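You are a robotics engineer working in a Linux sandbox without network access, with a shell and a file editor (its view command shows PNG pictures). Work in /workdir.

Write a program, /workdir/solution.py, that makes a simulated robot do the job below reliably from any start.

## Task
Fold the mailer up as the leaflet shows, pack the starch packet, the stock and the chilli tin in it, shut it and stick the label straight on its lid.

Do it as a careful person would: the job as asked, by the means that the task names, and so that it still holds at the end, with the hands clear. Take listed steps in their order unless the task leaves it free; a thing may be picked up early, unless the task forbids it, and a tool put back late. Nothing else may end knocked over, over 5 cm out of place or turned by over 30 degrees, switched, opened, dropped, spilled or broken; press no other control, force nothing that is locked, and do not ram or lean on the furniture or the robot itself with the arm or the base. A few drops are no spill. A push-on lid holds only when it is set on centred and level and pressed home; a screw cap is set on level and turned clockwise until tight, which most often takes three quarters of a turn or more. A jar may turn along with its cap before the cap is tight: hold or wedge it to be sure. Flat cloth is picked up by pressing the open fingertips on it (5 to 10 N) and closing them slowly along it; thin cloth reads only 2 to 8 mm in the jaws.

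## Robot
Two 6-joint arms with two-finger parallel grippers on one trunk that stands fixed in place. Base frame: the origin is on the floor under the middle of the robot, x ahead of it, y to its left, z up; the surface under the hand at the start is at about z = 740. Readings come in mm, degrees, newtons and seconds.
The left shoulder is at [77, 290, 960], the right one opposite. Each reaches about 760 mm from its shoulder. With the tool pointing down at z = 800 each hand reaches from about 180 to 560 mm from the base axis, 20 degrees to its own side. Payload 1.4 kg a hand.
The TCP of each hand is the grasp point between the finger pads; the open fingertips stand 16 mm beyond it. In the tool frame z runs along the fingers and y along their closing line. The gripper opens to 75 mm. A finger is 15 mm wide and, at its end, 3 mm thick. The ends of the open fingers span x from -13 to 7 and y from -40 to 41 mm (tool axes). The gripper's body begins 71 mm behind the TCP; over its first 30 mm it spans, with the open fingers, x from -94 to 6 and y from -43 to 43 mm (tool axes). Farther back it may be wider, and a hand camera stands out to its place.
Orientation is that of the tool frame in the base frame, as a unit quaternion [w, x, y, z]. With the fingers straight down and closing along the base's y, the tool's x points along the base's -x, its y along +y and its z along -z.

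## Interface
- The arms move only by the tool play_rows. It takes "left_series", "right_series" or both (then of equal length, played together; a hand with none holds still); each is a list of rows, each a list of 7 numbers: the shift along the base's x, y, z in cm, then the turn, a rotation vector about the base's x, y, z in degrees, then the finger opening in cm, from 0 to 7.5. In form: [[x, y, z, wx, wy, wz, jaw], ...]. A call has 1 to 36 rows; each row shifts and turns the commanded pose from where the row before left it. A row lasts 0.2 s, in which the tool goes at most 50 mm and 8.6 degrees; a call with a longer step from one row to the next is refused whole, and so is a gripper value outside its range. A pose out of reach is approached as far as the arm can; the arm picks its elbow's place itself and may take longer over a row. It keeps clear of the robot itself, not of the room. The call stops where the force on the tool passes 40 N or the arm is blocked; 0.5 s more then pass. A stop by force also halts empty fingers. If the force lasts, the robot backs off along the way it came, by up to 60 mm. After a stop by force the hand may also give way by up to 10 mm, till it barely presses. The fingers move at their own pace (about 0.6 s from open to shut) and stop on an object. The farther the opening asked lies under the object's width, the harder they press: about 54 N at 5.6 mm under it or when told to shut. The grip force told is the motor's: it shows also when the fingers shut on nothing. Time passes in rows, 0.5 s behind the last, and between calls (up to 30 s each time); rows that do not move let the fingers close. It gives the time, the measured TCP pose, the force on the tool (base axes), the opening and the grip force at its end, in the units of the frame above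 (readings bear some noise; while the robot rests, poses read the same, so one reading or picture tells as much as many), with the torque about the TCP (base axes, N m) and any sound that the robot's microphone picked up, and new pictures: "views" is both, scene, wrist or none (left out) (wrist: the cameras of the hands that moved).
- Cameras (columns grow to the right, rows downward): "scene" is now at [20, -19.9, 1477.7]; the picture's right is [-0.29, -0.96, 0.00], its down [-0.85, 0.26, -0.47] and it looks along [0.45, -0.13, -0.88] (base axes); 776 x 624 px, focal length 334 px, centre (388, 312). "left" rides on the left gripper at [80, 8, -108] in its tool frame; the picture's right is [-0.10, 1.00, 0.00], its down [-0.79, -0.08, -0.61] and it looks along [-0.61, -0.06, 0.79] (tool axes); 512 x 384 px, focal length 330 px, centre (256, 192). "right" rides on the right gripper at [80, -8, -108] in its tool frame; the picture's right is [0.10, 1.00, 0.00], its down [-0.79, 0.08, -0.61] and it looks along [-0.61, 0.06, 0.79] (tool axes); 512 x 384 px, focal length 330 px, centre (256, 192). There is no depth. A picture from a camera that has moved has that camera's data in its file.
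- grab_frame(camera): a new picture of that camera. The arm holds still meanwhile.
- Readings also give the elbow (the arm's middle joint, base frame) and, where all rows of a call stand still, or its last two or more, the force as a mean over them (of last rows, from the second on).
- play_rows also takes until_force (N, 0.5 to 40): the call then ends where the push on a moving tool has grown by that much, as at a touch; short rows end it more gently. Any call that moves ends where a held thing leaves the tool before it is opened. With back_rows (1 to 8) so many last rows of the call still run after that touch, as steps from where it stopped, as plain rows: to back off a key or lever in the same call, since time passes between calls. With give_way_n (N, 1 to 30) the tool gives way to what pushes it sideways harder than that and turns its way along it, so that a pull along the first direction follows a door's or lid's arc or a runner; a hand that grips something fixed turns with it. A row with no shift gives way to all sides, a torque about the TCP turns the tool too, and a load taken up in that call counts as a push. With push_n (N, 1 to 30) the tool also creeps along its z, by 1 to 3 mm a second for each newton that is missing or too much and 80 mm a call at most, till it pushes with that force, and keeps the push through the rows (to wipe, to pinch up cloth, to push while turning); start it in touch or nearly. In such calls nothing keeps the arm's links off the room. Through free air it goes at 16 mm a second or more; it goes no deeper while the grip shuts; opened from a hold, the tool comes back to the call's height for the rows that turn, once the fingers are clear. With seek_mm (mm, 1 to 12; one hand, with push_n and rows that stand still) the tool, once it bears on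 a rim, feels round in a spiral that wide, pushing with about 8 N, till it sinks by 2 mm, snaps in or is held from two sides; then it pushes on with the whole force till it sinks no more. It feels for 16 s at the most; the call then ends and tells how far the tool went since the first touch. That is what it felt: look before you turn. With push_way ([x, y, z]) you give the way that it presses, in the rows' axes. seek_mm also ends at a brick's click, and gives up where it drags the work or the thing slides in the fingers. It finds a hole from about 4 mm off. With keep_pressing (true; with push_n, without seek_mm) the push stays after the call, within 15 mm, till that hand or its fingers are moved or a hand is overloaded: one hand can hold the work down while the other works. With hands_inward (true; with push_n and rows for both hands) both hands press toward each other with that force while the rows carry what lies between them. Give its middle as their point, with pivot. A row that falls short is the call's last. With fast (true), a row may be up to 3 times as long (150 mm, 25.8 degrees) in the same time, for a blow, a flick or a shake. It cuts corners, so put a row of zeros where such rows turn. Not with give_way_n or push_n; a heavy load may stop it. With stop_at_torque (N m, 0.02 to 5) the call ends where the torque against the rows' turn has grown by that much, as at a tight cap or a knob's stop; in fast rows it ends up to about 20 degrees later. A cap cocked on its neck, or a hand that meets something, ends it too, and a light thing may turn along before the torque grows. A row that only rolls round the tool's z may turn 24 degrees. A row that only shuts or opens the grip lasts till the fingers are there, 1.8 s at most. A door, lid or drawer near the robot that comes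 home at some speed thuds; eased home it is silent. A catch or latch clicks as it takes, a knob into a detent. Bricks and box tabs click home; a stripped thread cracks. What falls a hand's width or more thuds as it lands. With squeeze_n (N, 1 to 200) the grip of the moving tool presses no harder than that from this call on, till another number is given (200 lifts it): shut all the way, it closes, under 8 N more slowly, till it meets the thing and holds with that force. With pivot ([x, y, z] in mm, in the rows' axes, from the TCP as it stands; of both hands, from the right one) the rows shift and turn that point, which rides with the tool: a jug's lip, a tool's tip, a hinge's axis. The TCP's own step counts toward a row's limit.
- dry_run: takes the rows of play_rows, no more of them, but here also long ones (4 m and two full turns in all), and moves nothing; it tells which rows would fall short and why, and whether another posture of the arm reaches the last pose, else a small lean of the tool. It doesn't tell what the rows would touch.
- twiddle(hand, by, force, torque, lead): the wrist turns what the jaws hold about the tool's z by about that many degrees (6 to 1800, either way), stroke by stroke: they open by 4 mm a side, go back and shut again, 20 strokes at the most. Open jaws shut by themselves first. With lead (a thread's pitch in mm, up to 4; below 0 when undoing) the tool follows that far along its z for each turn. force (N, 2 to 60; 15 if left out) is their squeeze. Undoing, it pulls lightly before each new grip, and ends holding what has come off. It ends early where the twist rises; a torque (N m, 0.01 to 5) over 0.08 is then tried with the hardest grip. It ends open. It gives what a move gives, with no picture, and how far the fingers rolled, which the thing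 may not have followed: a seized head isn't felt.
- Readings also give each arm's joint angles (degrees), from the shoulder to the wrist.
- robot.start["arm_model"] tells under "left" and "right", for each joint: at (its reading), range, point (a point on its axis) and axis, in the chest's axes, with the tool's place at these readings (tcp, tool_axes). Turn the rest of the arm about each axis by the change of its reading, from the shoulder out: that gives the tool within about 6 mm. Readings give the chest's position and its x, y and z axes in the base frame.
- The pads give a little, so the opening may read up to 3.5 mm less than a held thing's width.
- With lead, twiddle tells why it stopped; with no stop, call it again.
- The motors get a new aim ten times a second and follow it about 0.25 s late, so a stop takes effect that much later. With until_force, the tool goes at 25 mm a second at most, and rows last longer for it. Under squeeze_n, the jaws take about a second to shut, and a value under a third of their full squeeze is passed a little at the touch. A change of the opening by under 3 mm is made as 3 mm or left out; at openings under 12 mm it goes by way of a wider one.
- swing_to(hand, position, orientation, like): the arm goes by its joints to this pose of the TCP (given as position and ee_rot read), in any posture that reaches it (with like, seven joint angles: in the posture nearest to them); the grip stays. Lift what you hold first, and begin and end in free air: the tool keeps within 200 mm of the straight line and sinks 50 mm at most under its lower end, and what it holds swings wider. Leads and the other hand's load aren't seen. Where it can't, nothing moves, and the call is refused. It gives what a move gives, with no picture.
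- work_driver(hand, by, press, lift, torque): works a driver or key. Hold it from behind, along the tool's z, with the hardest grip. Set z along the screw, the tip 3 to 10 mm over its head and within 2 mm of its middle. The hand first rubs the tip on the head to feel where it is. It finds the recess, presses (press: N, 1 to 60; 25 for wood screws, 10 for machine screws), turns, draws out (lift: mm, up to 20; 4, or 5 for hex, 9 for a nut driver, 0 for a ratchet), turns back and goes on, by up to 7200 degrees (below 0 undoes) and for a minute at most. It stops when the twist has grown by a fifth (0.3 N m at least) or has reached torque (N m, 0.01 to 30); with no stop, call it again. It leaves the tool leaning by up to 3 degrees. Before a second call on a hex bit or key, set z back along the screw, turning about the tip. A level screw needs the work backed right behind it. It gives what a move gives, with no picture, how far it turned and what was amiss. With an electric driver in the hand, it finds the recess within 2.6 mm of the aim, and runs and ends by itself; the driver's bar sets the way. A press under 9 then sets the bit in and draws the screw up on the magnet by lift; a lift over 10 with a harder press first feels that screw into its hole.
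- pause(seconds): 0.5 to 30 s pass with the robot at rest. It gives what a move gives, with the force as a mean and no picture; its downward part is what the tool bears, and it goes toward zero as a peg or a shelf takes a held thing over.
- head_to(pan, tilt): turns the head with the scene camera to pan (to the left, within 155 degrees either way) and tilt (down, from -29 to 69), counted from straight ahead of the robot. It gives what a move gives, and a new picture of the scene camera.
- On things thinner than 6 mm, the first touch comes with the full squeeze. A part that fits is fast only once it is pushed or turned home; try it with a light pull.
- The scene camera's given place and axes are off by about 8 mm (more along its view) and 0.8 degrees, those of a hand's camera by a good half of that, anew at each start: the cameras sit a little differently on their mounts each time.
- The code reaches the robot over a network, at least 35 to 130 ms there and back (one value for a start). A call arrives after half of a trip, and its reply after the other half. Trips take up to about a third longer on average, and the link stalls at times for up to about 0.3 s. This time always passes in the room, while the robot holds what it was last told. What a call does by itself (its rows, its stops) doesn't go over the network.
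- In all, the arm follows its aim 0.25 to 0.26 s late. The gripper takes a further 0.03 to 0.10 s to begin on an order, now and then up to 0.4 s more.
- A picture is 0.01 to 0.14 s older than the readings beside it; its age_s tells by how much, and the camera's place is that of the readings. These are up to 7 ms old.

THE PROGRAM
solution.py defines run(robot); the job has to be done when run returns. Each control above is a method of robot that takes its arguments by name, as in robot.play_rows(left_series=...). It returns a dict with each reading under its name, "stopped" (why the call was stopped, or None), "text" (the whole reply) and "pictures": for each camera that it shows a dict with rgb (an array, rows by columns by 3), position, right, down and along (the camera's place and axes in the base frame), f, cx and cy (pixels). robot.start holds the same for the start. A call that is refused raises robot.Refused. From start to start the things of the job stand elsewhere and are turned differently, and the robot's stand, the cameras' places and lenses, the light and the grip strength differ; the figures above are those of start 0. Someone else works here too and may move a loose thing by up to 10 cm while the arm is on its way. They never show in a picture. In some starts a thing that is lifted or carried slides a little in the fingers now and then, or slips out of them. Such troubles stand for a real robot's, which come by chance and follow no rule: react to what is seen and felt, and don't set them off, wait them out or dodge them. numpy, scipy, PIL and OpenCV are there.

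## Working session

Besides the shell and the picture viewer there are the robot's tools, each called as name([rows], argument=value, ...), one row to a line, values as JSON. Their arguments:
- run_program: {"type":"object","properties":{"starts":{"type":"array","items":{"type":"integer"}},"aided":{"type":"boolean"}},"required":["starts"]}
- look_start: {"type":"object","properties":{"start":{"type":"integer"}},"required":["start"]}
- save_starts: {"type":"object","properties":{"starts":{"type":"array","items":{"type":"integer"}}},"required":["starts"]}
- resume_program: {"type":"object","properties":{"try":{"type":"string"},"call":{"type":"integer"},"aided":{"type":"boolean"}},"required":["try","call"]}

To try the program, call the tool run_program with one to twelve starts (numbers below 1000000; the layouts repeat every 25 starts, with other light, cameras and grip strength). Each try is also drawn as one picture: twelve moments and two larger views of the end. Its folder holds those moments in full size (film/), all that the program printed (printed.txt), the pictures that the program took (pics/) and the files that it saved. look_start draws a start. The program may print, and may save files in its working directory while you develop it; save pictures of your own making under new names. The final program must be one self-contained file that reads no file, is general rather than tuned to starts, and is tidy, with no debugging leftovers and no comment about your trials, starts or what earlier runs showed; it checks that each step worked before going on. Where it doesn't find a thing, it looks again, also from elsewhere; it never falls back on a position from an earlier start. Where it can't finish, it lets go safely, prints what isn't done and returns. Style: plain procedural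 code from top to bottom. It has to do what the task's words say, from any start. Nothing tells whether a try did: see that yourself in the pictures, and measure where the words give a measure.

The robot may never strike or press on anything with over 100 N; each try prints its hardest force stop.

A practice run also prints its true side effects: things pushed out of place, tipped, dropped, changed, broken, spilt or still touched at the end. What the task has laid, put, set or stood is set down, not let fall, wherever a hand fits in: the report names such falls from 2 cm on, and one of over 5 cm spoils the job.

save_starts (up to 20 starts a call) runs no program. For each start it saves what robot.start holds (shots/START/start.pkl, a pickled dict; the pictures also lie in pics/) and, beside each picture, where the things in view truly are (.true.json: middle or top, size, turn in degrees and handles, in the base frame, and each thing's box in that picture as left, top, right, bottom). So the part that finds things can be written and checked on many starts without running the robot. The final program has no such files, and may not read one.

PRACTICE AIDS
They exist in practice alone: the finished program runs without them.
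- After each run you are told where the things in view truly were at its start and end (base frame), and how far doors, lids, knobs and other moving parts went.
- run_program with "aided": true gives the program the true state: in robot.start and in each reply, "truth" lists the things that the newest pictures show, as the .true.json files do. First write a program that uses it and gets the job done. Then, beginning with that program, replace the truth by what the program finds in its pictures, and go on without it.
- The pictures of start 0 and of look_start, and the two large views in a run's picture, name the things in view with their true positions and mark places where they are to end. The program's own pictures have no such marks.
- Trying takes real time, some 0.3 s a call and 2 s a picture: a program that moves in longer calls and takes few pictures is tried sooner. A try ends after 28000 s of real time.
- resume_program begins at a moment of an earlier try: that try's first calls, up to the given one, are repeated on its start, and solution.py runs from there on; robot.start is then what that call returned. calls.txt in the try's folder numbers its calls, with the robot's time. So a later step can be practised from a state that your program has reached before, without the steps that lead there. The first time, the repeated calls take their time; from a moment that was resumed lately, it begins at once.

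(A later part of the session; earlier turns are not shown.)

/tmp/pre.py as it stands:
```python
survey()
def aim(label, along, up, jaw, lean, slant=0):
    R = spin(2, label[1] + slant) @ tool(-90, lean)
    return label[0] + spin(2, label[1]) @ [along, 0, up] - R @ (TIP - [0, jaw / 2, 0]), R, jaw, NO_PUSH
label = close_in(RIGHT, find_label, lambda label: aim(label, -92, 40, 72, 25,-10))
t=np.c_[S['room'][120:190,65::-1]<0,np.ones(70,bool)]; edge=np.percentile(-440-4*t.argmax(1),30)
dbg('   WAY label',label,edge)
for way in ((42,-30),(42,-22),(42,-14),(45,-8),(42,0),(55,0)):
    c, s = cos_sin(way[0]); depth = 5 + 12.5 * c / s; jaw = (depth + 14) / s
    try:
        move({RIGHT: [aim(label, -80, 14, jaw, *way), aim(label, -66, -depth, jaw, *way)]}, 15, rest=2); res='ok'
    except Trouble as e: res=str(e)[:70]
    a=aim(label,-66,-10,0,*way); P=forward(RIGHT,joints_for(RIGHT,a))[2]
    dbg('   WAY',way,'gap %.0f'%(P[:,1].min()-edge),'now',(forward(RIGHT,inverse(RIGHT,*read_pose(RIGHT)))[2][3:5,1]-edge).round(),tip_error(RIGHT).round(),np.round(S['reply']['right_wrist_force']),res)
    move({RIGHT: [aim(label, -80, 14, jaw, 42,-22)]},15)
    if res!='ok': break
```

```bash
cd /workdir; cat src/p1.py; cat src/p4.py
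```

```text
"""Folds the mailer, packs it, shuts it and labels it.

Lengths are in mm, angles in degrees, forces in N. The mailer's frame has its origin on the table under the middle
of the base, u toward the lid, v to the left and z up. Hand poses are written for the left hand in that frame and are
mirrored for the right one. An aim is (TCP, tool axes, jaw opening, force that the fingertips are to exert).
"""
import re
from contextlib import suppress

import cv2
import numpy as np
from scipy.optimize import least_squares
from scipy.spatial.transform import Rotation

LEFT, RIGHT, HEAD = 1, -1, 0
HANDS = (LEFT, RIGHT)
NAME = {LEFT: 'left', RIGHT: 'right', HEAD: 'scene'}
TABLE = 740.0
UP = np.array([0.0, 0, 1])
NO_PUSH = np.zeros(3)
S = {}


class Trouble(Exception):
    """A step did not go as planned."""


def require(condition, complaint):
    if not condition:
        raise Trouble(complaint)


# ---------------------------------------------------------------- arms

DOWN = np.diag([-1.0, 1.0, -1.0])
MIRROR = np.diag([1.0, -1.0, 1.0])
TIP, PALM = np.array([2.0, 0, 16]), np.array([6.0, 0, -71])
LINKS = np.array([[20.1, 0, 0], [0, 0, 263.8], [-60.1, 0, 244.9], [0, 0, 73.8], [0, 0, 0], [43.9, 0, 166.3]])
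LOWEST = np.array([-146.0, -86, 40, -88, 4, -118])  # with a straighter elbow the arm shakes
HIGHEST = np.array([171.0, 116, 173, 86, 176, 118])
STIFFNESS = np.array([80.0, 72, 65, 13, 13, 10])  # N m per radian
DEAD_BAND = np.array([0.18, 0.62, 0.4, 0.25, 0.3, 0.3])


def cos_sin(degrees):
    return np.cos(np.radians(degrees)), np.sin(np.radians(degrees))


def turn(vector):
    return Rotation.from_rotvec(vector, degrees=True).as_matrix()


def turn_of(R):
    return Rotation.from_matrix(R).as_rotvec(degrees=True)


def spin(axis, degrees):
    c, s = cos_sin(degrees)
    i, j = (axis + 1) % 3, (axis + 2) % 3
    R = np.eye(3)
    R[i, i], R[i, j], R[j, i], R[j, j] = c, -s, s, c
    return R


def forward(side, q):
    """TCP and tool axes at these joint angles, with a point on each joint's axis and that axis."""
    p, R, points, axes = np.array([60.0, side * 300, 959.8]), np.eye(3), [], []
    for angle, axis, sign, link in zip(q - [0, 0, 0, 0, 90, 0], (2, 1, 1, 1, 0, 2), (-side, 1, 1, 1, -side, -side), LINKS):
        points.append(p)
        axes.append(sign * R[:, axis])
        R = R @ spin(axis, sign * angle)
        p = p + R @ link
    return p, R, np.array(points), np.array(axes)


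def inverse(side, p, R):
    wrist = p - R @ LINKS[5] - [60, side * 300, 959.8]
    heading = np.degrees(np.arctan2(wrist[1], wrist[0]))
    local = spin(2, -heading) @ R
    pitch = np.degrees(np.arctan2(local[0, 2], local[2, 2])) % 360
    swing = np.degrees(np.arcsin(np.clip(local[1, 2], -1, 1)))
    rest = spin(0, swing) @ spin(1, -pitch) @ local
    roll = np.degrees(np.arctan2(rest[1, 0], rest[0, 0]))
    c, s = cos_sin(pitch)
    out, up = np.hypot(wrist[0], wrist[1]) - 20.1 - 73.8 * s, wrist[2] - 73.8 * c
    upper, lower = 263.8, np.hypot(60.1, 244.9)
    bend = np.arccos(np.clip((out ** 2 + up ** 2 - upper ** 2 - lower ** 2) / (2 * upper * lower), -1, 1))
    shoulder = np.degrees(np.arctan2(out, up) - np.arctan2(lower * np.sin(bend), upper + lower * np.cos(bend)))
    elbow = np.degrees(bend + np.arctan2(60.1, 244.9))
    return np.array([-side * heading, shoulder, elbow, pitch - shoulder - elbow, 90 + side * swing, -side * roll])


def read_pose(side):
    w, x, y, z = S['reply'][NAME[side] + '_ee_rot']
    return np.array(S['reply'][NAME[side] + '_position'], float), Rotation.from_quat([x, y, z, w]).as_matrix()


def opening(side):
    return S['reply'][NAME[side] + '_width']


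def true_pose(side, q, errors):
    """Where a hand is at these joint readings, given the errors of the joints (6), the camera's mount (6) and the shoulder's place (3)."""
    p, R = forward(side, q + errors[:6])[:2]
    return p + errors[12:], R


def joints_for(side, aim):
    """The joint readings at which the hand is truly at the aim."""
    return inverse(side, aim[0] - S['errors'][side][12:], aim[1]) - S['errors'][side][:6]


def measured(side):
    return true_pose(side, inverse(side, *read_pose(side)), S['errors'][side])


def leeway(side, aim):
    """Degrees left to the nearest joint limit."""
    q = joints_for(side, aim)
    return min((q - LOWEST).min(), (HIGHEST - q).min())


def within_reach(side, aim, offset=TIP, margin=1):
    """The aim, leaned forward about its fingertip as far as elbow and wrist need it."""
    R, tip, axis = aim[1], aim[0] + aim[1] @ offset, mailer_frame()[1][:, 1]
    for _ in range(30):
        q = joints_for(side, (tip - R @ offset, R))
        excess = max(LOWEST[2] + 2 * margin - q[2], q[3] + margin - HIGHEST[3])
        if excess <= 0:
            break
        R = turn(-min(2, 0.3 + excess / 3) * axis) @ R
    return tip - R @ offset, R, *aim[2:]


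def tip_error(side):
    (p, R), aim = measured(side), S['aim'][side]
    return p + R @ TIP - aim[0] - aim[1] @ TIP


def rebase(side, jaw):
    S['command'][side] = read_pose(side)
    S['aim'][side] = (*measured(side), jaw, NO_PUSH)
    S['lead'][side] = np.zeros(6)


def trim(side):
    """In free air, takes what the hand lacks of its aim into the next command."""
    (p, R), wanted, command = read_pose(side), forward(side, np.clip(joints_for(side, S['aim'][side]), LOWEST, HIGHEST)), S['command'][side]
    S['command'][side] = command[0] + p - wanted[0], R @ wanted[1].T @ command[1]


def between(start, aims, speed):
    dense = []
    for aim in aims:
        (p, R, jaw, push), rotation = start, turn_of(aim[1] @ start[1].T)
        count = np.ceil(max(np.linalg.norm(aim[0] - p) / speed, np.linalg.norm(rotation) / min(7.0, 1 + speed / 2),
                            np.linalg.norm(aim[3] - push) / max(2.0, speed / 5), 1e-3))
        for share in np.arange(1, count + 1) / count:
            dense.append((p + share * (aim[0] - p), turn(share * rotation) @ R, jaw + share * (aim[2] - jaw), push + share * (aim[3] - push)))
        start = aim
    return dense


def row_to(side, aim, contact):
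    """The next row; it leads the soft joints by their dead band and by what the push bends them."""
    aim = within_reach(side, aim)
    q = joints_for(side, aim)
    S['lead'][side] = np.clip(S['lead'][side] + 2 * (q - joints_for(side, S['aim'][side])), -DEAD_BAND, DEAD_BAND)
    p, R, points, axes = forward(side, q)
    torque = np.cross(axes, (p + R @ contact - points) / 1000) @ aim[3]
    p, R = forward(side, np.clip(q + S['lead'][side] + np.degrees(torque / STIFFNESS), LOWEST, HIGHEST))[:2]
    shift, rotation = p - S['command'][side][0], turn_of(R @ S['command'][side][1].T)
    shift, rotation = shift / max(1, np.linalg.norm(shift) / 49), rotation / max(1, np.linalg.norm(rotation) / 8.5)
    S['command'][side] = S['command'][side][0] + shift, turn(rotation) @ S['command'][side][1]
    S['aim'][side] = aim
    return [*map(float, shift / 10), *map(float, rotation), float(np.clip(aim[2] / 10, 0, 7.5))]


def move(paths, speed=35, rest=0, free=False, views='none', contact=TIP, **options):
    """Moves the hands through their lists of aims at so many mm a row. free: they end in free air."""
    dense = {side: between(S['aim'][side], aims, speed) for side, aims in paths.items()}
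    done, count, short_rows = 0, max(map(len, dense.values())) + rest, 0
    while done < count:
        batch, commands, rows = range(done, min(count, done + 36)), [dict(S['command'])], {side: [] for side in dense}
        for i in batch:
            for side, aims in dense.items():
                rows[side].append(row_to(side, aims[min(i, len(aims) - 1)], contact))
            commands.append(dict(S['command']))
        reply = S['reply'] = S['robot'].play_rows(**{NAME[side] + '_series': rows[side] for side in rows}, **options, views=views if batch.stop == count else 'none')
        S['clicks'] += str(reply.get('heard')).count('click')
        done, stopped = batch.stop, reply['stopped'] or ''
        short = {side: text for side in HANDS for key, text in reply.items() if key.startswith(NAME[side] + ' hand out of reach')}
        if 'left the tool' in stopped:  # card also jumps in the jaws; the callers check what they hold
            done = batch.start + int(re.search(r'\d+', stopped).group())
            count = max(count, done + 2)
            for side in HANDS:
                S['command'][side] = read_pose(side)
                dense.setdefault(side, [S['aim'][side]])
        elif stopped or short:
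            row, lack = (float(re.search(pattern, ' '.join(short.values()) + ' row 0 by 99').group(1)) for pattern in (r'row (\d+)', r'by (\d+)'))
            done, S['command'], short_rows = batch.start + int(row), commands[int(row)], short_rows + 1
            if stopped or lack > 15 or short_rows > 4:
                for side in HANDS if stopped else short:
                    rebase(side, 0 if S['aim'][side][2] == 0 and reply[NAME[side] + '_finger_force'] > 5 else opening(side))
                raise Trouble(stopped or 'a pose is out of reach')
            count = max(count, done + (views != 'none' and not reply['pictures']))  # a row that falls a little short only ends the call
            for side in short:
                S['command'][side] = commands[int(row) - 1][side] if S['aim'][side][3].any() else read_pose(side)
    for side in paths if free else ():
        trim(side)


def tool(yaw=0, lean=0, toward=0):
    """Fingers down, turned by yaw, their tips then leaning out toward a heading."""
    return spin(2, toward) @ spin(1, -lean) @ spin(2, yaw - toward) @ DOWN


def mailer_frame():
    return np.array([*S['mailer'][:2], TABLE]), spin(2, S['mailer'][5])


def pose(side, point, R, jaw, finger=0, push=NO_PUSH, frame=None):
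    """The aim that puts a fingertip (finger 1 or -1; 0: midway) at the point."""
    origin, axes = frame or mailer_frame()
    flip = MIRROR if side == RIGHT else np.eye(3)
    R, tip, offset = axes @ flip @ R @ flip, origin + axes @ flip @ point, TIP + [0, side * finger * jaw / 2, 0]
    return within_reach(side, (tip - R @ offset, R, jaw, axes @ flip @ push), offset, 4)


def pressing(aim, force):
    return (*aim[:3], -force * UP)


def backed(aim, distance, jaw=None):
    return aim[0] - distance * aim[1][:, 2], aim[1], aim[2] if jaw is None else jaw, NO_PUSH


def raised(aim, height):
    return aim[0] + height * UP, aim[1], aim[2], NO_PUSH


def swung(aim, point, vector, force=0):
    """The aim turned about a point; point and rotation vector are in the mailer's frame."""
    origin, axes = mailer_frame()
    centre, R = origin + axes @ point, turn(axes @ vector)
    return centre + R @ (aim[0] - centre), R @ aim[1], aim[2], -force * UP


def rise(side, height=130):
    aim = S['aim'][side]
    return [raised(aim, 0), raised(aim, max(0, TABLE + height - aim[0][2]))]


# ---------------------------------------------------------------- keeping track of the mailer

NUDGE = {HEAD: [1.5, 1.5, 2.5, 0.15, 0.15, 0.15], LEFT: [1.5, 1.5, 1.5, 0.45, 0.45, 0.45], RIGHT: [1.5, 1.5, 1.5, 0.45, 0.45, 0.45]}


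def slot(panel):
    return HINGES + M['keys'].index(panel)


def angle(panel):
    return S['mailer'][slot(panel)]


def scan_crease(views, x, mean, spread, entry):
    """x with the best angle for one crease."""
    trials = [x + (value - x[entry]) * np.eye(len(x))[entry] for value in mean[entry] + np.arange(-2.5, 2.51, 6 / spread[entry]) * spread[entry]]
    return max(trials, key=lambda trial: agreement(views, trial, 'broad') - 0.5 * ((trial[entry] - mean[entry]) / spread[entry]) ** 2)


def fit_mailer(views, start, shift, expect):
    """Fits the mailer from a place that is right to about shift; expect gives (angle, spread) for the creases that moved."""
    mean = np.r_[start[:2], TABLE, 0, 0, start[5:VIEWS], np.zeros(6 * len(views))]
    spread = np.concatenate([[shift, shift, 0.5, 0.4, 0.4, shift / 3], np.full(VIEWS - HINGES, 2.5), *[NUDGE[view['camera']] for view in views]])
    spread[HINGES] = 1e-3
    fixed = {panel: (90, 1) for side in S['locked'] for panel in ['front', 'back', ('front ear', side), ('back ear', side)] + side_panels(side)}
    for panel, (value, width) in {**fixed, **expect}.items():
        mean[slot(panel)], spread[slot(panel)] = value, width
    x = best_fit(views, search(views, mean, np.minimum(spread, 20), 5000, 4), mean, spread)[0]
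    for entry in HINGES + np.nonzero(spread[HINGES:VIEWS] > 9)[0]:
        x = scan_crease(views, x, mean, spread, entry)
    return refine(views, x, mean, spread, (2, 1.5, 1.2, 1))[0]


def observe(*outcomes, shift=6, in_hand=False):
    """Finds the mailer in the newest pictures, in the one of these outcomes that fits best. Returns how far it has moved."""
    views, outcomes = [edge_view(view) for view in fresh_views()], outcomes or [{}]

    def best(starts, shift):
        return max((fit_mailer(views, start, shift, expect) for start in starts for expect in outcomes), key=lambda x: agreement(views, x))

    x = best([S['mailer']], shift)
    if not in_hand and supported_share(views, x) < 0.58:
        centre = np.r_[S['mailer'][:6], x[HINGES:VIEWS], np.zeros(6 * len(views))]
        x = best([x] + sweep_table(views, centre, (126, 126), np.arange(-36, 37, 3), 2), 6)
        require(supported_share(views, x) > 0.45, 'the mailer is not to be seen')
    moved = np.linalg.norm(x[:2] - S['mailer'][:2])
    S['mailer'] = x[:VIEWS]
    return moved


def park(side):
    place = np.clip(place_of(S['mailer']), [340, -150, -20], [440, 150, 20])
    return pose(side, [-50, 215, 180], tool(0, 10, -90), 50, frame=frame_at(place))


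def look(*outcomes, shift=6):
    """Takes the hands that do not hold the mailer up to where their cameras see it, and finds it."""
    move({side: rise(side) + [park(side)] for side in HANDS if side not in S['holds']}, free=True, views='both')
    return observe(*outcomes, shift=shift)


def find_blank():
    """Finds the flat blank in the head's picture."""
    for tilt in (60, 52, 66):
        S['reply'] = S['robot'].head_to(pan=0, tilt=tilt)
        view = plain_view(HEAD)
        columns, rows = project(view, np.mgrid[320:600:8, -150:150:8, TABLE:TABLE + 1].reshape(3, -1).T).astype(int).T
        S['warm'][HEAD] = np.median(tones(view['rgb'])[1][rows, columns])
        views, spread = [edge_view(view)], np.r_[40, 40, 0.01, 0.01, 0.01, 8, np.full(VIEWS - HINGES, 0.01), HEAD_SPREAD]
        guesses = sweep_table(views, np.r_[380, 0, TABLE, np.zeros(VIEWS + 3)], (140, 270), np.arange(-80, 81, 2.5), 4)
        x = max((refine(views, guess, guess, spread)[0] for guess in guesses), key=lambda x: agreement(views, x))
        if supported_share(views, x) > 0.55:
            S['mailer'] = x[:VIEWS]
            return view
    raise Trouble('the blank is not to be seen')


def calibrate(scene):
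    """Shows the flat blank to each hand's camera from several sides to learn where the hands truly are."""
    sights, tips = [sight_blank(scene, HEAD_SPREAD)], {side: [] for side in HANDS}
    frame = np.array([np.clip(S['mailer'][0], 360, 410), np.clip(S['mailer'][1], -110, 110), TABLE]), np.eye(3)
    stations = [([0, 140, 170], tool(0, 10)), ([-40, 130, 115], tool(80, 8, -90)), ([0, 160, 135], spin(0, -50) @ tool(0, 22)),
                ([0, 160, 130], tool(-90, 45, -90)), ([-50, 175, 105], tool(-90, 35)), ([-20, 175, 110], tool(0, 15, -60))]
    for count, (point, R) in enumerate(stations):
        move({side: [pose(side, point, R, 75, frame=frame)] for side in HANDS}, rest=1, free=True, views='wrist')
        for view in fresh_views():
            S['warm'].setdefault(view['camera'], np.percentile(tones(view['rgb'])[1], 70))
            sights.append(sight_blank(view, np.repeat([7, 2] if count else [13, 3], 3)))
            pixels = fingertips(view)
            if pixels is not None:
                tips[view['camera']].append((view, pixels))
        sights = [sight for sight in sights if sight]
        solve_errors(sights, tips)
    return all(sum(sight['view']['camera'] == side for sight in sights) >= 4 for side in HANDS)


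def map_room(scene):
    """Distance to the nearest other thing for each 4 mm cell of the table; below zero inside one."""
    scene['position'], scene['axes'] = true_camera(scene, S['errors'][HEAD])
    cells = np.moveaxis(np.mgrid[0:1000:4, -700:700:4, TABLE:TABLE + 1][..., 0], 0, -1)
    taken = cv2.remap(foreign_mask(scene['rgb'], S['warm'][HEAD]), project(scene, cells).astype(np.float32), None, cv2.INTER_NEAREST)
    taken[:76] = 0
    S['room'] = 4 * (cv2.distanceTransform(1 - taken, cv2.DIST_L2, 5) - cv2.distanceTransform(taken, cv2.DIST_L2, 5))


def roomy_place(x, y, yaws, rear=320, left=270, right=270, nearest=320):
    """The place (x, y, yaw) near (x, y) where the mailer, reaching so far to the rear and the sides, is in reach and clear of other things."""
    def spots(u, v):
        return places[:, :1] + c * u - s * v, places[:, 1:2] + s * u + c * v

    places = np.stack(np.meshgrid(np.arange(nearest, 460, 5), np.arange(-200, 201, 5), yaws), -1).reshape(-1, 3)
    c, s = cos_sin(places[:, 2:])
    xs, ys = spots(*np.clip(M['points'][M['cut']][::3, :2], [-270, -right], [rear, left]).T)
    clear = S['room'][(xs / 4).astype(int), ((ys + 700) / 4).astype(int)].min(1)
    xs, ys = spots(92, np.array([140, -140]))
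    reach = np.hypot(xs - 60, ys - [300, -300]).max(1)
    cost = 10 * np.maximum(0, 20 - clear) ** 2 + 100 * np.maximum(0, 8 - clear) ** 2 + 3 * np.maximum(0, reach - 500) ** 2
    return places[(cost + (places[:, 0] - x) ** 2 + 0.6 * (places[:, 1] - y) ** 2 + 25 * places[:, 2] ** 2).argmin()].astype(float)


def survey():
    table = np.array([0, 0, TABLE]), np.eye(3)
    move({side: rise(side, 230) + [pose(side, [290, 395, 250], tool(0, 10), 75, frame=table)] for side in HANDS}, free=True)
    S['errors'] = all_errors(np.zeros(45))
    scene = find_blank()
    require(calibrate(scene), "the hands' cameras do not find the blank")
    require(look() < 6, 'the blank has been moved')
    map_room(scene)
```

```bash
cd /workdir; cat src/p9.py; cat src/dev.py; cat src/build.py; cat src/o.sh
```

```text
# ---------------------------------------------------------------- the job

def both(name):
    return [(name, side) for side in HANDS]


# what is to be done, the step that does it, and the creases that may have moved when it goes wrong
STEPS = [('find the blank', survey, []),
         ('lay the blank straight', align_blank, []),
         ('fold the left back ear', lambda: fold_back_ear(LEFT), both('back ear')),
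         ('fold the right back ear', lambda: fold_back_ear(RIGHT), both('back ear')),
         ('raise the back wall', raise_back_wall, ['back']),
         ('raise the front wall', raise_front_wall, ['front', 'back']),
         ('fold the front ears', fold_front_ears, both('front ear')),
         ('fold the left side wall', lambda: fold_side_wall(LEFT), ['back'] + side_panels(LEFT)),
         ('fold the right side wall', lambda: fold_side_wall(RIGHT), side_panels(RIGHT)),
         ('pack the starch packet', lambda: pack('starch packet'), ['lid']),
         ('pack the stock', lambda: pack('stock'), ['lid']),
         ('pack the chilli tin', lambda: pack('chilli tin'), ['lid']),
         ('fold the wings', fold_right_wing, ['lid'] + both('wing')),
         ('bend the tuck flap', bend_tuck, ['tuck']),
         ('tuck the lid in', tuck_lid_in, ['lid', 'tuck']),
         ('press the lid home', press_lid, ['lid']),
         ('turn the mailer', turn_mailer, []),
         ('lay the label on the lid', lay_label, []),
         ('press the label down', press_label, [])]


def recover(loose):
    """Frees the working hand, makes the other one hold the mailer again, and looks at what has become of it."""
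    for side in HANDS:
        held = S['holds'].get(side)
        if held and (held[2] > 0 or opening(side) > 0.8):
            continue
        withdraw(side)
    hold_on()
    if angle('back') > 22 and angle(('outer', LEFT)) < 70 and not S['holds']:
        hold_by_side_panel(RIGHT)  # until a side wall locks, the lid's weight tips the blank back
    if 'room' in S:
        look({panel: (angle(panel), 8) for panel in loose}, {panel: (45, 28) for panel in loose}, shift=15)


def attempt(name, step, loose):
    for S['tries'] in range(5):
        try:
            if S['tries']:
                recover(loose)
            step()
            return True
        except (Trouble, S['robot'].Refused) as trouble:
            print(f'{name}: {trouble}')
    return False


def begin(robot):
    S.update(robot=robot, reply=robot.start, command={}, aim={}, lead={}, warm={}, holds={}, locked=set(), label=None, clicks=0, errors=np.zeros((3, 15)),
             mailer=np.zeros(VIEWS), random=np.random.default_rng(0))
    for side in HANDS:
        rebase(side, opening(side))


def run(robot):
    begin(robot)
    for number, step in enumerate(STEPS):
        if not attempt(*step):
            for side in HANDS:
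                withdraw(side)
            print('Not done:', ', '.join(name for name, *_ in STEPS[number:]))
            return
    print('The mailer is folded, packed, shut and labelled.')


# ======== dev harness
import os, sys, pickle, copy, glob, builtins, traceback, time
cv2.setNumThreads(1)
np.set_printoptions(precision=1, suppress=True, linewidth=220)
H=dict(n=0,log=[],truth={},seen=[],gauge=None,last={})
TN={'front':'front wall','back':'back wall','lid':'lid','tuck':'tuck flap','outer':'outer wall','top':'wall top','inner':'inner wall','wing':'lid wing'}
def tname(k): return 'mailer '+(TN[k] if isinstance(k,str) else NAME[k[1]]+' '+TN.get(k[0],k[0])) if k!='base' else None
def short(k): return {'front':'FW','back':'BW','lid':'LID','tuck':'TK'}[k] if isinstance(k,str) else NAME[k[1]][0].upper()+{'front ear':'FE','back ear':'BE','outer':'O','top':'T','inner':'I','wing':'W'}[k[0]]
def dbg(*a):
    with open('dbg.txt','a') as f: builtins.print(*a,file=f)
def print(*a):
    if a and str(a[0]).startswith(('DONE','FAILED')): builtins.print(*a); return
    dbg('   TROUBLE',*a); H['troubles']=H.get('troubles',[])+[str(a[0])]
    if sum(t.split(':')[0]==str(a[0]).split(':')[0] for t in H['troubles'])>=CFG.get('tries',5)+2*('back ear' in str(a[0])): raise RuntimeError(a[0])
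def snap(): return {k:(v if k=='room' else copy.deepcopy(v)) for k,v in S.items() if k not in('robot','reply')}
def to_gauge(p,yaw):
    t,e=H['gauge']; d=spin(2,e[2]-t[2])@[p[0]-t[0],p[1]-t[1],0]; return np.array([e[0]+d[0],e[1]+d[1],yaw+e[2]-t[2]])
def true_place():
    m=H['truth']['mailer']; return to_gauge(m['centre'],m['yaw']+90)
def true_angles(): return {k:H['truth'][tname(k)]['now'] for k in M['keys'][1:] if tname(k) in H['truth']}
def status():
    s=''
    if not S['mailer'][0]: return s
    o,A=frame_at(true_place()) if H['gauge'] is not None else mailer_frame()
    for side in HANDS:
        p,R=measured(side); n=NAME[side]; t=A.T@(p+R@TIP-o); e=A.T@tip_error(side)
        q=f"{n[0].upper()}{t.round().astype(int)}e{e.round().astype(int)}F{np.round(S['reply'][n+'_wrist_force']).astype(int)}w{opening(side):.{int(opening(side)<12)}f}{'/%.0f'%S['reply'][n+'_finger_force'] if 5<opening(side)<12 else ''} "
        if side not in H['last'] or np.abs(np.r_[t,opening(side)]-H['last'][side]).max()>2.5 or n+'_series' in H['args']: s+=q; H['last'][side]=np.r_[t,opening(side)]
    if H['gauge'] is not None:
        m=H['truth']['mailer']; s+=f"M{(true_place()-place_of(S['mailer'])).round().astype(int)}"+(f"t{m['tilt']} " if m['tilt'] else ' ')
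        for k,v in true_angles().items():
            if abs(v-H['last'].get(k,0))>(0.4 if k[0] in('top','inner','outer') and v>50 else 2.5): s+=f"{short(k)}={v:.{int(k[0] in('top','inner') and v>60)}f} "; H['last'][k]=v
        for n in ('starch packet','stock','chilli tin','label'):
            if n in H['seen']:
                t=H['truth'][n]; g=to_gauge(t['centre'],t['yaw']+90); c=np.r_[A.T@(np.r_[g[:2],t['centre'][2]]-o),g[2]-true_place()[2],t['tilt']]
                w=np.r_[t['centre'],t['yaw'],t['tilt']]
                if np.abs(w-H['last'].setdefault(n,w)).max()>2: s+=f"{n[:3]}{c.round().astype(int)} "; H['last'][n]=w
    return ' '.join(s.replace('[ ','[').split()).replace('[ ','[')
class Wrap:
    def __init__(s,r): s.r=r; s.start=r.start; s.Refused=r.Refused
    def __getattr__(s,n):
        f=getattr(s.r,n)
        def g(**k):
            fr=[x for x in traceback.extract_stack()[:-1] if x.name not in('move','<lambda>','run','g','attempt')]; where='/'.join(x.name for x in fr[-2:] if x.filename==fr[-1].filename)+f':{fr[-1].lineno}'
            if n=='play_rows' and k.get('views')=='none' and any(w in where for w in CFG.get('pics',())): k['views']=CFG.get('pic_kind','wrist')
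            r=f(**k); H['n']+=1; H['args']=k
            for t in r.get('truth',[]): H['truth'][t['name']]=t
            H['seen']=[t['name'] for t in r.get('truth',[])]
            H['log'].append({'n':H['n'],'r':dict(r),'call':n,'where':where,'aim':copy.deepcopy(S['aim'])}); S['reply']=r
            dbg(f"#{H['n']} {where} {status()}")
            if r.get('stopped'): dbg("   STOPPED",r['stopped'])
            for key in r:
                if key not in('stopped','text','time','truth','pictures') and not key.startswith(('left_','right_','chest','head','stop')) and 'joints allow' not in key: dbg("   >>",key,r[key])
            return r
        return g
marks=[]
def mark(name): marks.append(dict(step=name,time=S['reply']['time'],S=snap(),H=copy.deepcopy({k:H[k] for k in('n','truth','gauge')})))
real_move=move
def move(*a,**k):
    if not marks or marks[-1]['time']!=S['reply']['time']: mark(marks[-1]['step'] if marks else '')
    return real_move(*a,**k)
real_observe=observe
def observe(*a,**k):
    before=snap(); t0=time.process_time(); q=real_observe(*a,**k); e=H['log'][-1]; e['observe']=dict(S=before,a=a,k=k,x=S['mailer'].copy())
    qq=supported_share([edge_view(v) for v in fresh_views()],np.r_[S['mailer'],np.zeros(6*len(fresh_views()))])
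    if H['gauge'] is None: dbg(f'   see q={qq:.2f}',place_of(S['mailer'])); return q
    d=place_of(S['mailer'])-true_place(); T=true_angles(); bad={k:angle(k)-v for k,v in T.items() if abs(angle(k)-v)>5 and tname(k) in H['seen']}
    e['observe'].update(place=true_place(),angles={k:v for k,v in T.items() if tname(k) in H['seen']},tilt=H['truth']['mailer']['tilt'])
    wrong=(np.abs(d)>[6,6,2.5]).any() or any(abs(v)>12 for v in bad.values())
    dbg(f"   {'VISION BAD' if wrong else 'see'} q={qq:.2f} at {place_of(S['mailer']).round()} err{d} "+' '.join(f'{short(k)}{v:+.0f}' for k,v in bad.items())+f' {time.process_time()-t0:.1f}s')
    if wrong and CFG.get('override',True):
        S['mailer'][[0,1,5]]=true_place()
        for k in bad: S['mailer'][slot(k)]=T[k]
    return q
def run(robot):
    w=Wrap(robot); begin(w); first=([n for n,*_ in STEPS]+['end']).index(CFG.get('first',STEPS[0][0]))
    for t in robot.start.get('truth',[]): H['truth'][t['name']]=t
    if robot.start['time']>0:
        start=os.getcwd().split('_start')[-1]; found=None
        for f in sorted(glob.glob(f'/workdir/runs/*_start{start}/marks.pkl'),reverse=True):
            found=found or next((m for m in pickle.load(open(f,'rb'))[::-1] if abs(m['time']-robot.start['time'])<.06),None)
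        S.update(found['S']); H.update(found['H']); first=([n for n,*_ in STEPS]+['end']).index(CFG.get('first',found['step'])); w.start=robot.start
        for k,v in found['S'].items(): S[k]=v
    result='DONE'; name=''
    try:
        if 'pre' in CFG: name='pre'; dbg('=== pre'); exec(CFG['pre'],globals())
        for name,step,loose in STEPS[first:]:
            mark(name)
            if name==CFG.get('until'): break
            dbg(f"=== {name}: call {H['n']} t={S['reply']['time']}"); require(attempt(name,step,loose),'gave up')
            if name=='find the blank' and 'mailer' in H['truth']:
                m=H['truth']['mailer']; H['gauge']=np.array([*m['centre'][:2],m['yaw']+90]),place_of(S['mailer']); dbg('   gauge',H['gauge'][1]-H['gauge'][0],S['errors'][1],S['errors'][2])
        mark(name if name==CFG.get('until') else 'end')
    except Exception as e:
        result=f'FAILED {name}: {e!r}'; dbg(traceback.format_exc() if not isinstance(e,(Trouble,RuntimeError)) else '')
        try: w.play_rows(left_series=[[0]*6+[S['aim'][1][2]/10]],right_series=[[0]*6+[S['aim'][-1][2]/10]],views='both')
        except Exception: pass
    finally:
        dbg('RESULT',result); print(result)
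        pickle.dump({'log':H['log'],'gauge':H['gauge'],'S':snap()},open('log.pkl','wb')); pickle.dump(marks,open('marks.pkl','wb'))
import sys,glob
s=''.join(open(f).read() for f in sorted(glob.glob('/workdir/src/p[0-9]*.py')))
args=['pre='+repr(open('/tmp/pre.py').read()) if a=='pre' else a for a in sys.argv[1:]]
if args!=['final']: s+=open('/workdir/src/dev.py').read()+'CFG=dict('+','.join(args)+')\n'
open('/workdir/solution.py','w').write(s); compile(s,'solution.py','exec'); print(len(s.splitlines()),'lines')
#!/bin/bash
# o.sh RUN [start] [from-step pattern] : summary or detail
cd /workdir/runs; r=${1:-$(ls | tail -1 | cut -c1-3)}
if [ -z "$2" ]; then for d in ${r}_*; do echo "## $d $(grep RESULT $d/dbg.txt | cut -c1-170)"; grep -E "${G:-TROUBLE|BAD|>>|Error}" $d/dbg.txt | grep -v 'heard' | cut -c1-${W:-150} | head -${N:-6}; done
else sed -n "/=== .*${3}/,\$p" ${r}_start$2/dbg.txt | cut -c1-${W:-200} | head -${N:-70}; fi
```

```bash
cd /workdir; sed -i "1i S['tries']=0" /tmp/pre.py; python3 src/build.py pre "first='end'"; grep -n "def close_in" -A28 src/p7.py; grep -n "def seek" -A22 src/p7.py; grep -n "def drag" -A22 src/p5.py; grep -n "def keep_up" -A14 src/p5.py; grep -n "def withdraw" -A20 src/p5.py
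```

```text
1879 lines
108:def close_in(side, find, lookout):
109-    """Finds a thing and looks again from its lookout, until it lies where it was last seen."""
110-    thing = seek(side, find)
111-    for _ in range(5):
112-        aim = lookout(thing)
113-        move({side: rise(side, 110) + [raised(aim, 40), aim]}, free=True, views='wrist')
114-        thing = find()
115-        if not thing:
116-            thing = seek(side, find)
117-        elif np.linalg.norm(lookout(thing)[0] - aim[0]) < 25 and np.linalg.norm(turn_of(lookout(thing)[1] @ aim[1].T)) < 20:
118-            return thing
119-    raise Trouble('the thing does not keep its place')
120-
121-
122-def goods_lookout(grip):
123-    return within_reach(LEFT, (grip[0] + 20 * unit(grip[1][:, 0] * [1, 1, 0]) + 60 * UP, *grip[1:]), margin=4)
124-
125-
126-def goods_grip(thing, lean):
127-    """Of the grips across a thing, the nearest that keeps the arm off its limits and the camera off the mailer, the robot's stand and the table's side."""
128-    def grip(R):
129-        aim = within_reach(LEFT, ([*origin[:2], TABLE + 8] - R @ TIP, R, 72 - 10 * (S['tries'] % 2), NO_PUSH), margin=4)
130-        return raised(aim, 30 * abs(aim[1][2, 1]))
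131-
132-    def ease(aim):
133-        rooms = [15]
134-        for stage in (aim, goods_lookout(aim)):
135-            camera = stage[0] + stage[1] @ [80, 8, -108]
136-            rooms += [6 * (leeway(LEFT, stage) - 3), camera[0] - 205, 2 * (np.linalg.norm(card - camera, axis=1).min() - 35), (origin[1] + 60 - camera[1]) / 4]
98:def seek(side, find):
99-    """Looks for a thing with the hand out of the head's way, and then from other places."""
100-    for x, y, yaw in ((240, 395, 0), (330, 330, 60), (440, 370, -70), (300, 280, 0)):
101-        move({side: rise(side, 200) + [pose(side, [x, y, 240], tool(yaw), 72, frame=frame_at([0, 0, 0]))]}, free=True, views='both')
102-        thing = find()
103-        if thing:
104-            return thing
105-    raise Trouble('the thing is not to be seen')
106-
107-
108-def close_in(side, find, lookout):
109-    """Finds a thing and looks again from its lookout, until it lies where it was last seen."""
110-    thing = seek(side, find)
111-    for _ in range(5):
112-        aim = lookout(thing)
113-        move({side: rise(side, 110) + [raised(aim, 40), aim]}, free=True, views='wrist')
114-        thing = find()
115-        if not thing:
116-            thing = seek(side, find)
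117-        elif np.linalg.norm(lookout(thing)[0] - aim[0]) < 25 and np.linalg.norm(turn_of(lookout(thing)[1] @ aim[1].T)) < 20:
118-            return thing
119-    raise Trouble('the thing does not keep its place')
120-
102:def drag(places, point, force):
103-    """One stroke of both hands, lightly pressed on the mailer, that takes it through three places."""
104-    spots = {side: [pose(side, point, tool(0, 15, -60), 50, 1, frame=frame_at(place - [0, 0, places[1, 2]])) for place in places] for side in HANDS}
105-    move({side: [raised(spots[side][0], 100), raised(spots[side][0], 20)] for side in HANDS}, free=True)
106-    move({side: [spots[side][0], pressing(spots[side][0], force)] for side in HANDS}, 6)
107-    for stage in (1, 2):
108-        pulls = {side: 3.5 * unit(spots[side][stage][0] - spots[side][stage - 1][0]) for side in HANDS}
109-        move({side: [(*spot[:3], pulls[side] - force * UP) for spot in spots[side][stage - 1:stage + 1]] for side in HANDS}, 6, rest=1)
110-    for _ in range(2):
111-        lags = {side: -tip_error(side) * [1, 1, 0] for side in HANDS}
112-        if max(map(np.linalg.norm, lags.values())) > 5:
113-            move({side: [(*spots[side][2][:3], S['aim'][side][3] + 0.15 * lags[side])] for side in HANDS}, 6, rest=2)
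114-    S['mailer'][[0, 1, 5]] = places[2]
115-    ends = {side: (spots[side][2][0] + tip_error(side), *spots[side][2][1:]) for side in HANDS}
116-    move({side: [ends[side], raised(ends[side], 110)] for side in HANDS}, 25, free=True, views='both')
117-    observe(shift=15)
118-
119-
120:def drag_blank(goal):
121-    """A stroke toward the goal that keeps the flat blank clear of other things."""
122-    start = place_of(S['mailer'])
123-    share = min(1, 28 / (abs(goal[2] - start[2]) + 1e-6))
124-    middle, end = (roomy_place(*(start + part * (goal - start))[:2], [start[2] + part * (goal[2] - start[2])]) for part in (share / 2, share))
125-    drag(np.array([start, middle, goal if share == 1 else end]), [0, 105, 3], 4)
126-
127-
128-def align_blank(tolerance=20):
129-    goal, last = roomy_place(400, 0, np.arange(-12, 13, 3)), np.inf
130-    for _ in range(8):
131-        miss = np.linalg.norm((place_of(S['mailer']) - goal) * [1, 1, 3])
132-        if miss < tolerance or (miss < 70 and miss > last - 10):
133-            break
134-        last = miss
135-        drag_blank(goal)
136-    require(abs(S['mailer'][5]) < 25, 'the blank does not slide into place')
137-
138-
139-def back_ear_aim(side, wall, lean):
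140-    c, s = cos_sin(wall)
141-    return pose(side, [61.5 + 40 * c - 25 * s, 110, 1.5 + 40 * s + 25 * c], tool(0, lean), 0)
142-
32:def keep_up(side, limit=18):
33-    require(np.linalg.norm(tip_error(side)) < limit, 'a hand is held back')
34-
35-
36-def holds_card(side):
37-    return 0.8 < opening(side) < 12
38-
39-
40-def pinch(side, aim, far=70):
41-    move({side: [backed(aim, far, 36), backed(aim, 45, 36)]}, free=True)
42-    move({side: [backed(aim, 0, 36)] + [backed(aim, 0, 0)] * 4}, 12, squeeze_n=200)
43-    require(holds_card(side), 'the fingers missed the card')
44-
45-
46-def let_go(side, jaw=36, far=80):
52:def withdraw(side):
53-    """Opens a hand and draws it back and up from wherever it has got to."""
54-    S['holds'].pop(side, None)
55-    aim = S['aim'][side] = *measured(side), opening(side), NO_PUSH
56-    jaw = 0 if side == RIGHT and S['label'] is not None else max(36, opening(side))
57-    if aim[0][2] < TABLE + 170 or jaw > aim[2]:
58-        with suppress(Trouble):
59-            move({side: [backed(aim, 0, jaw)] * 3 + [backed(aim, 60, jaw)]}, 15)
60-    with suppress(Trouble):
61-        move({side: rise(side, 170)}, 20)
62-
63-
64-def release(side):
65-    """Takes a hand off the mailer, if it is still low."""
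66-    if S['aim'][side][0][2] < TABLE + 100:
67-        let_go(side, max(36, opening(side)))
68-        move({side: rise(side, 170)})
69-
70-
71-def place_of(x):
72-    return x[[0, 1, 5]]
```

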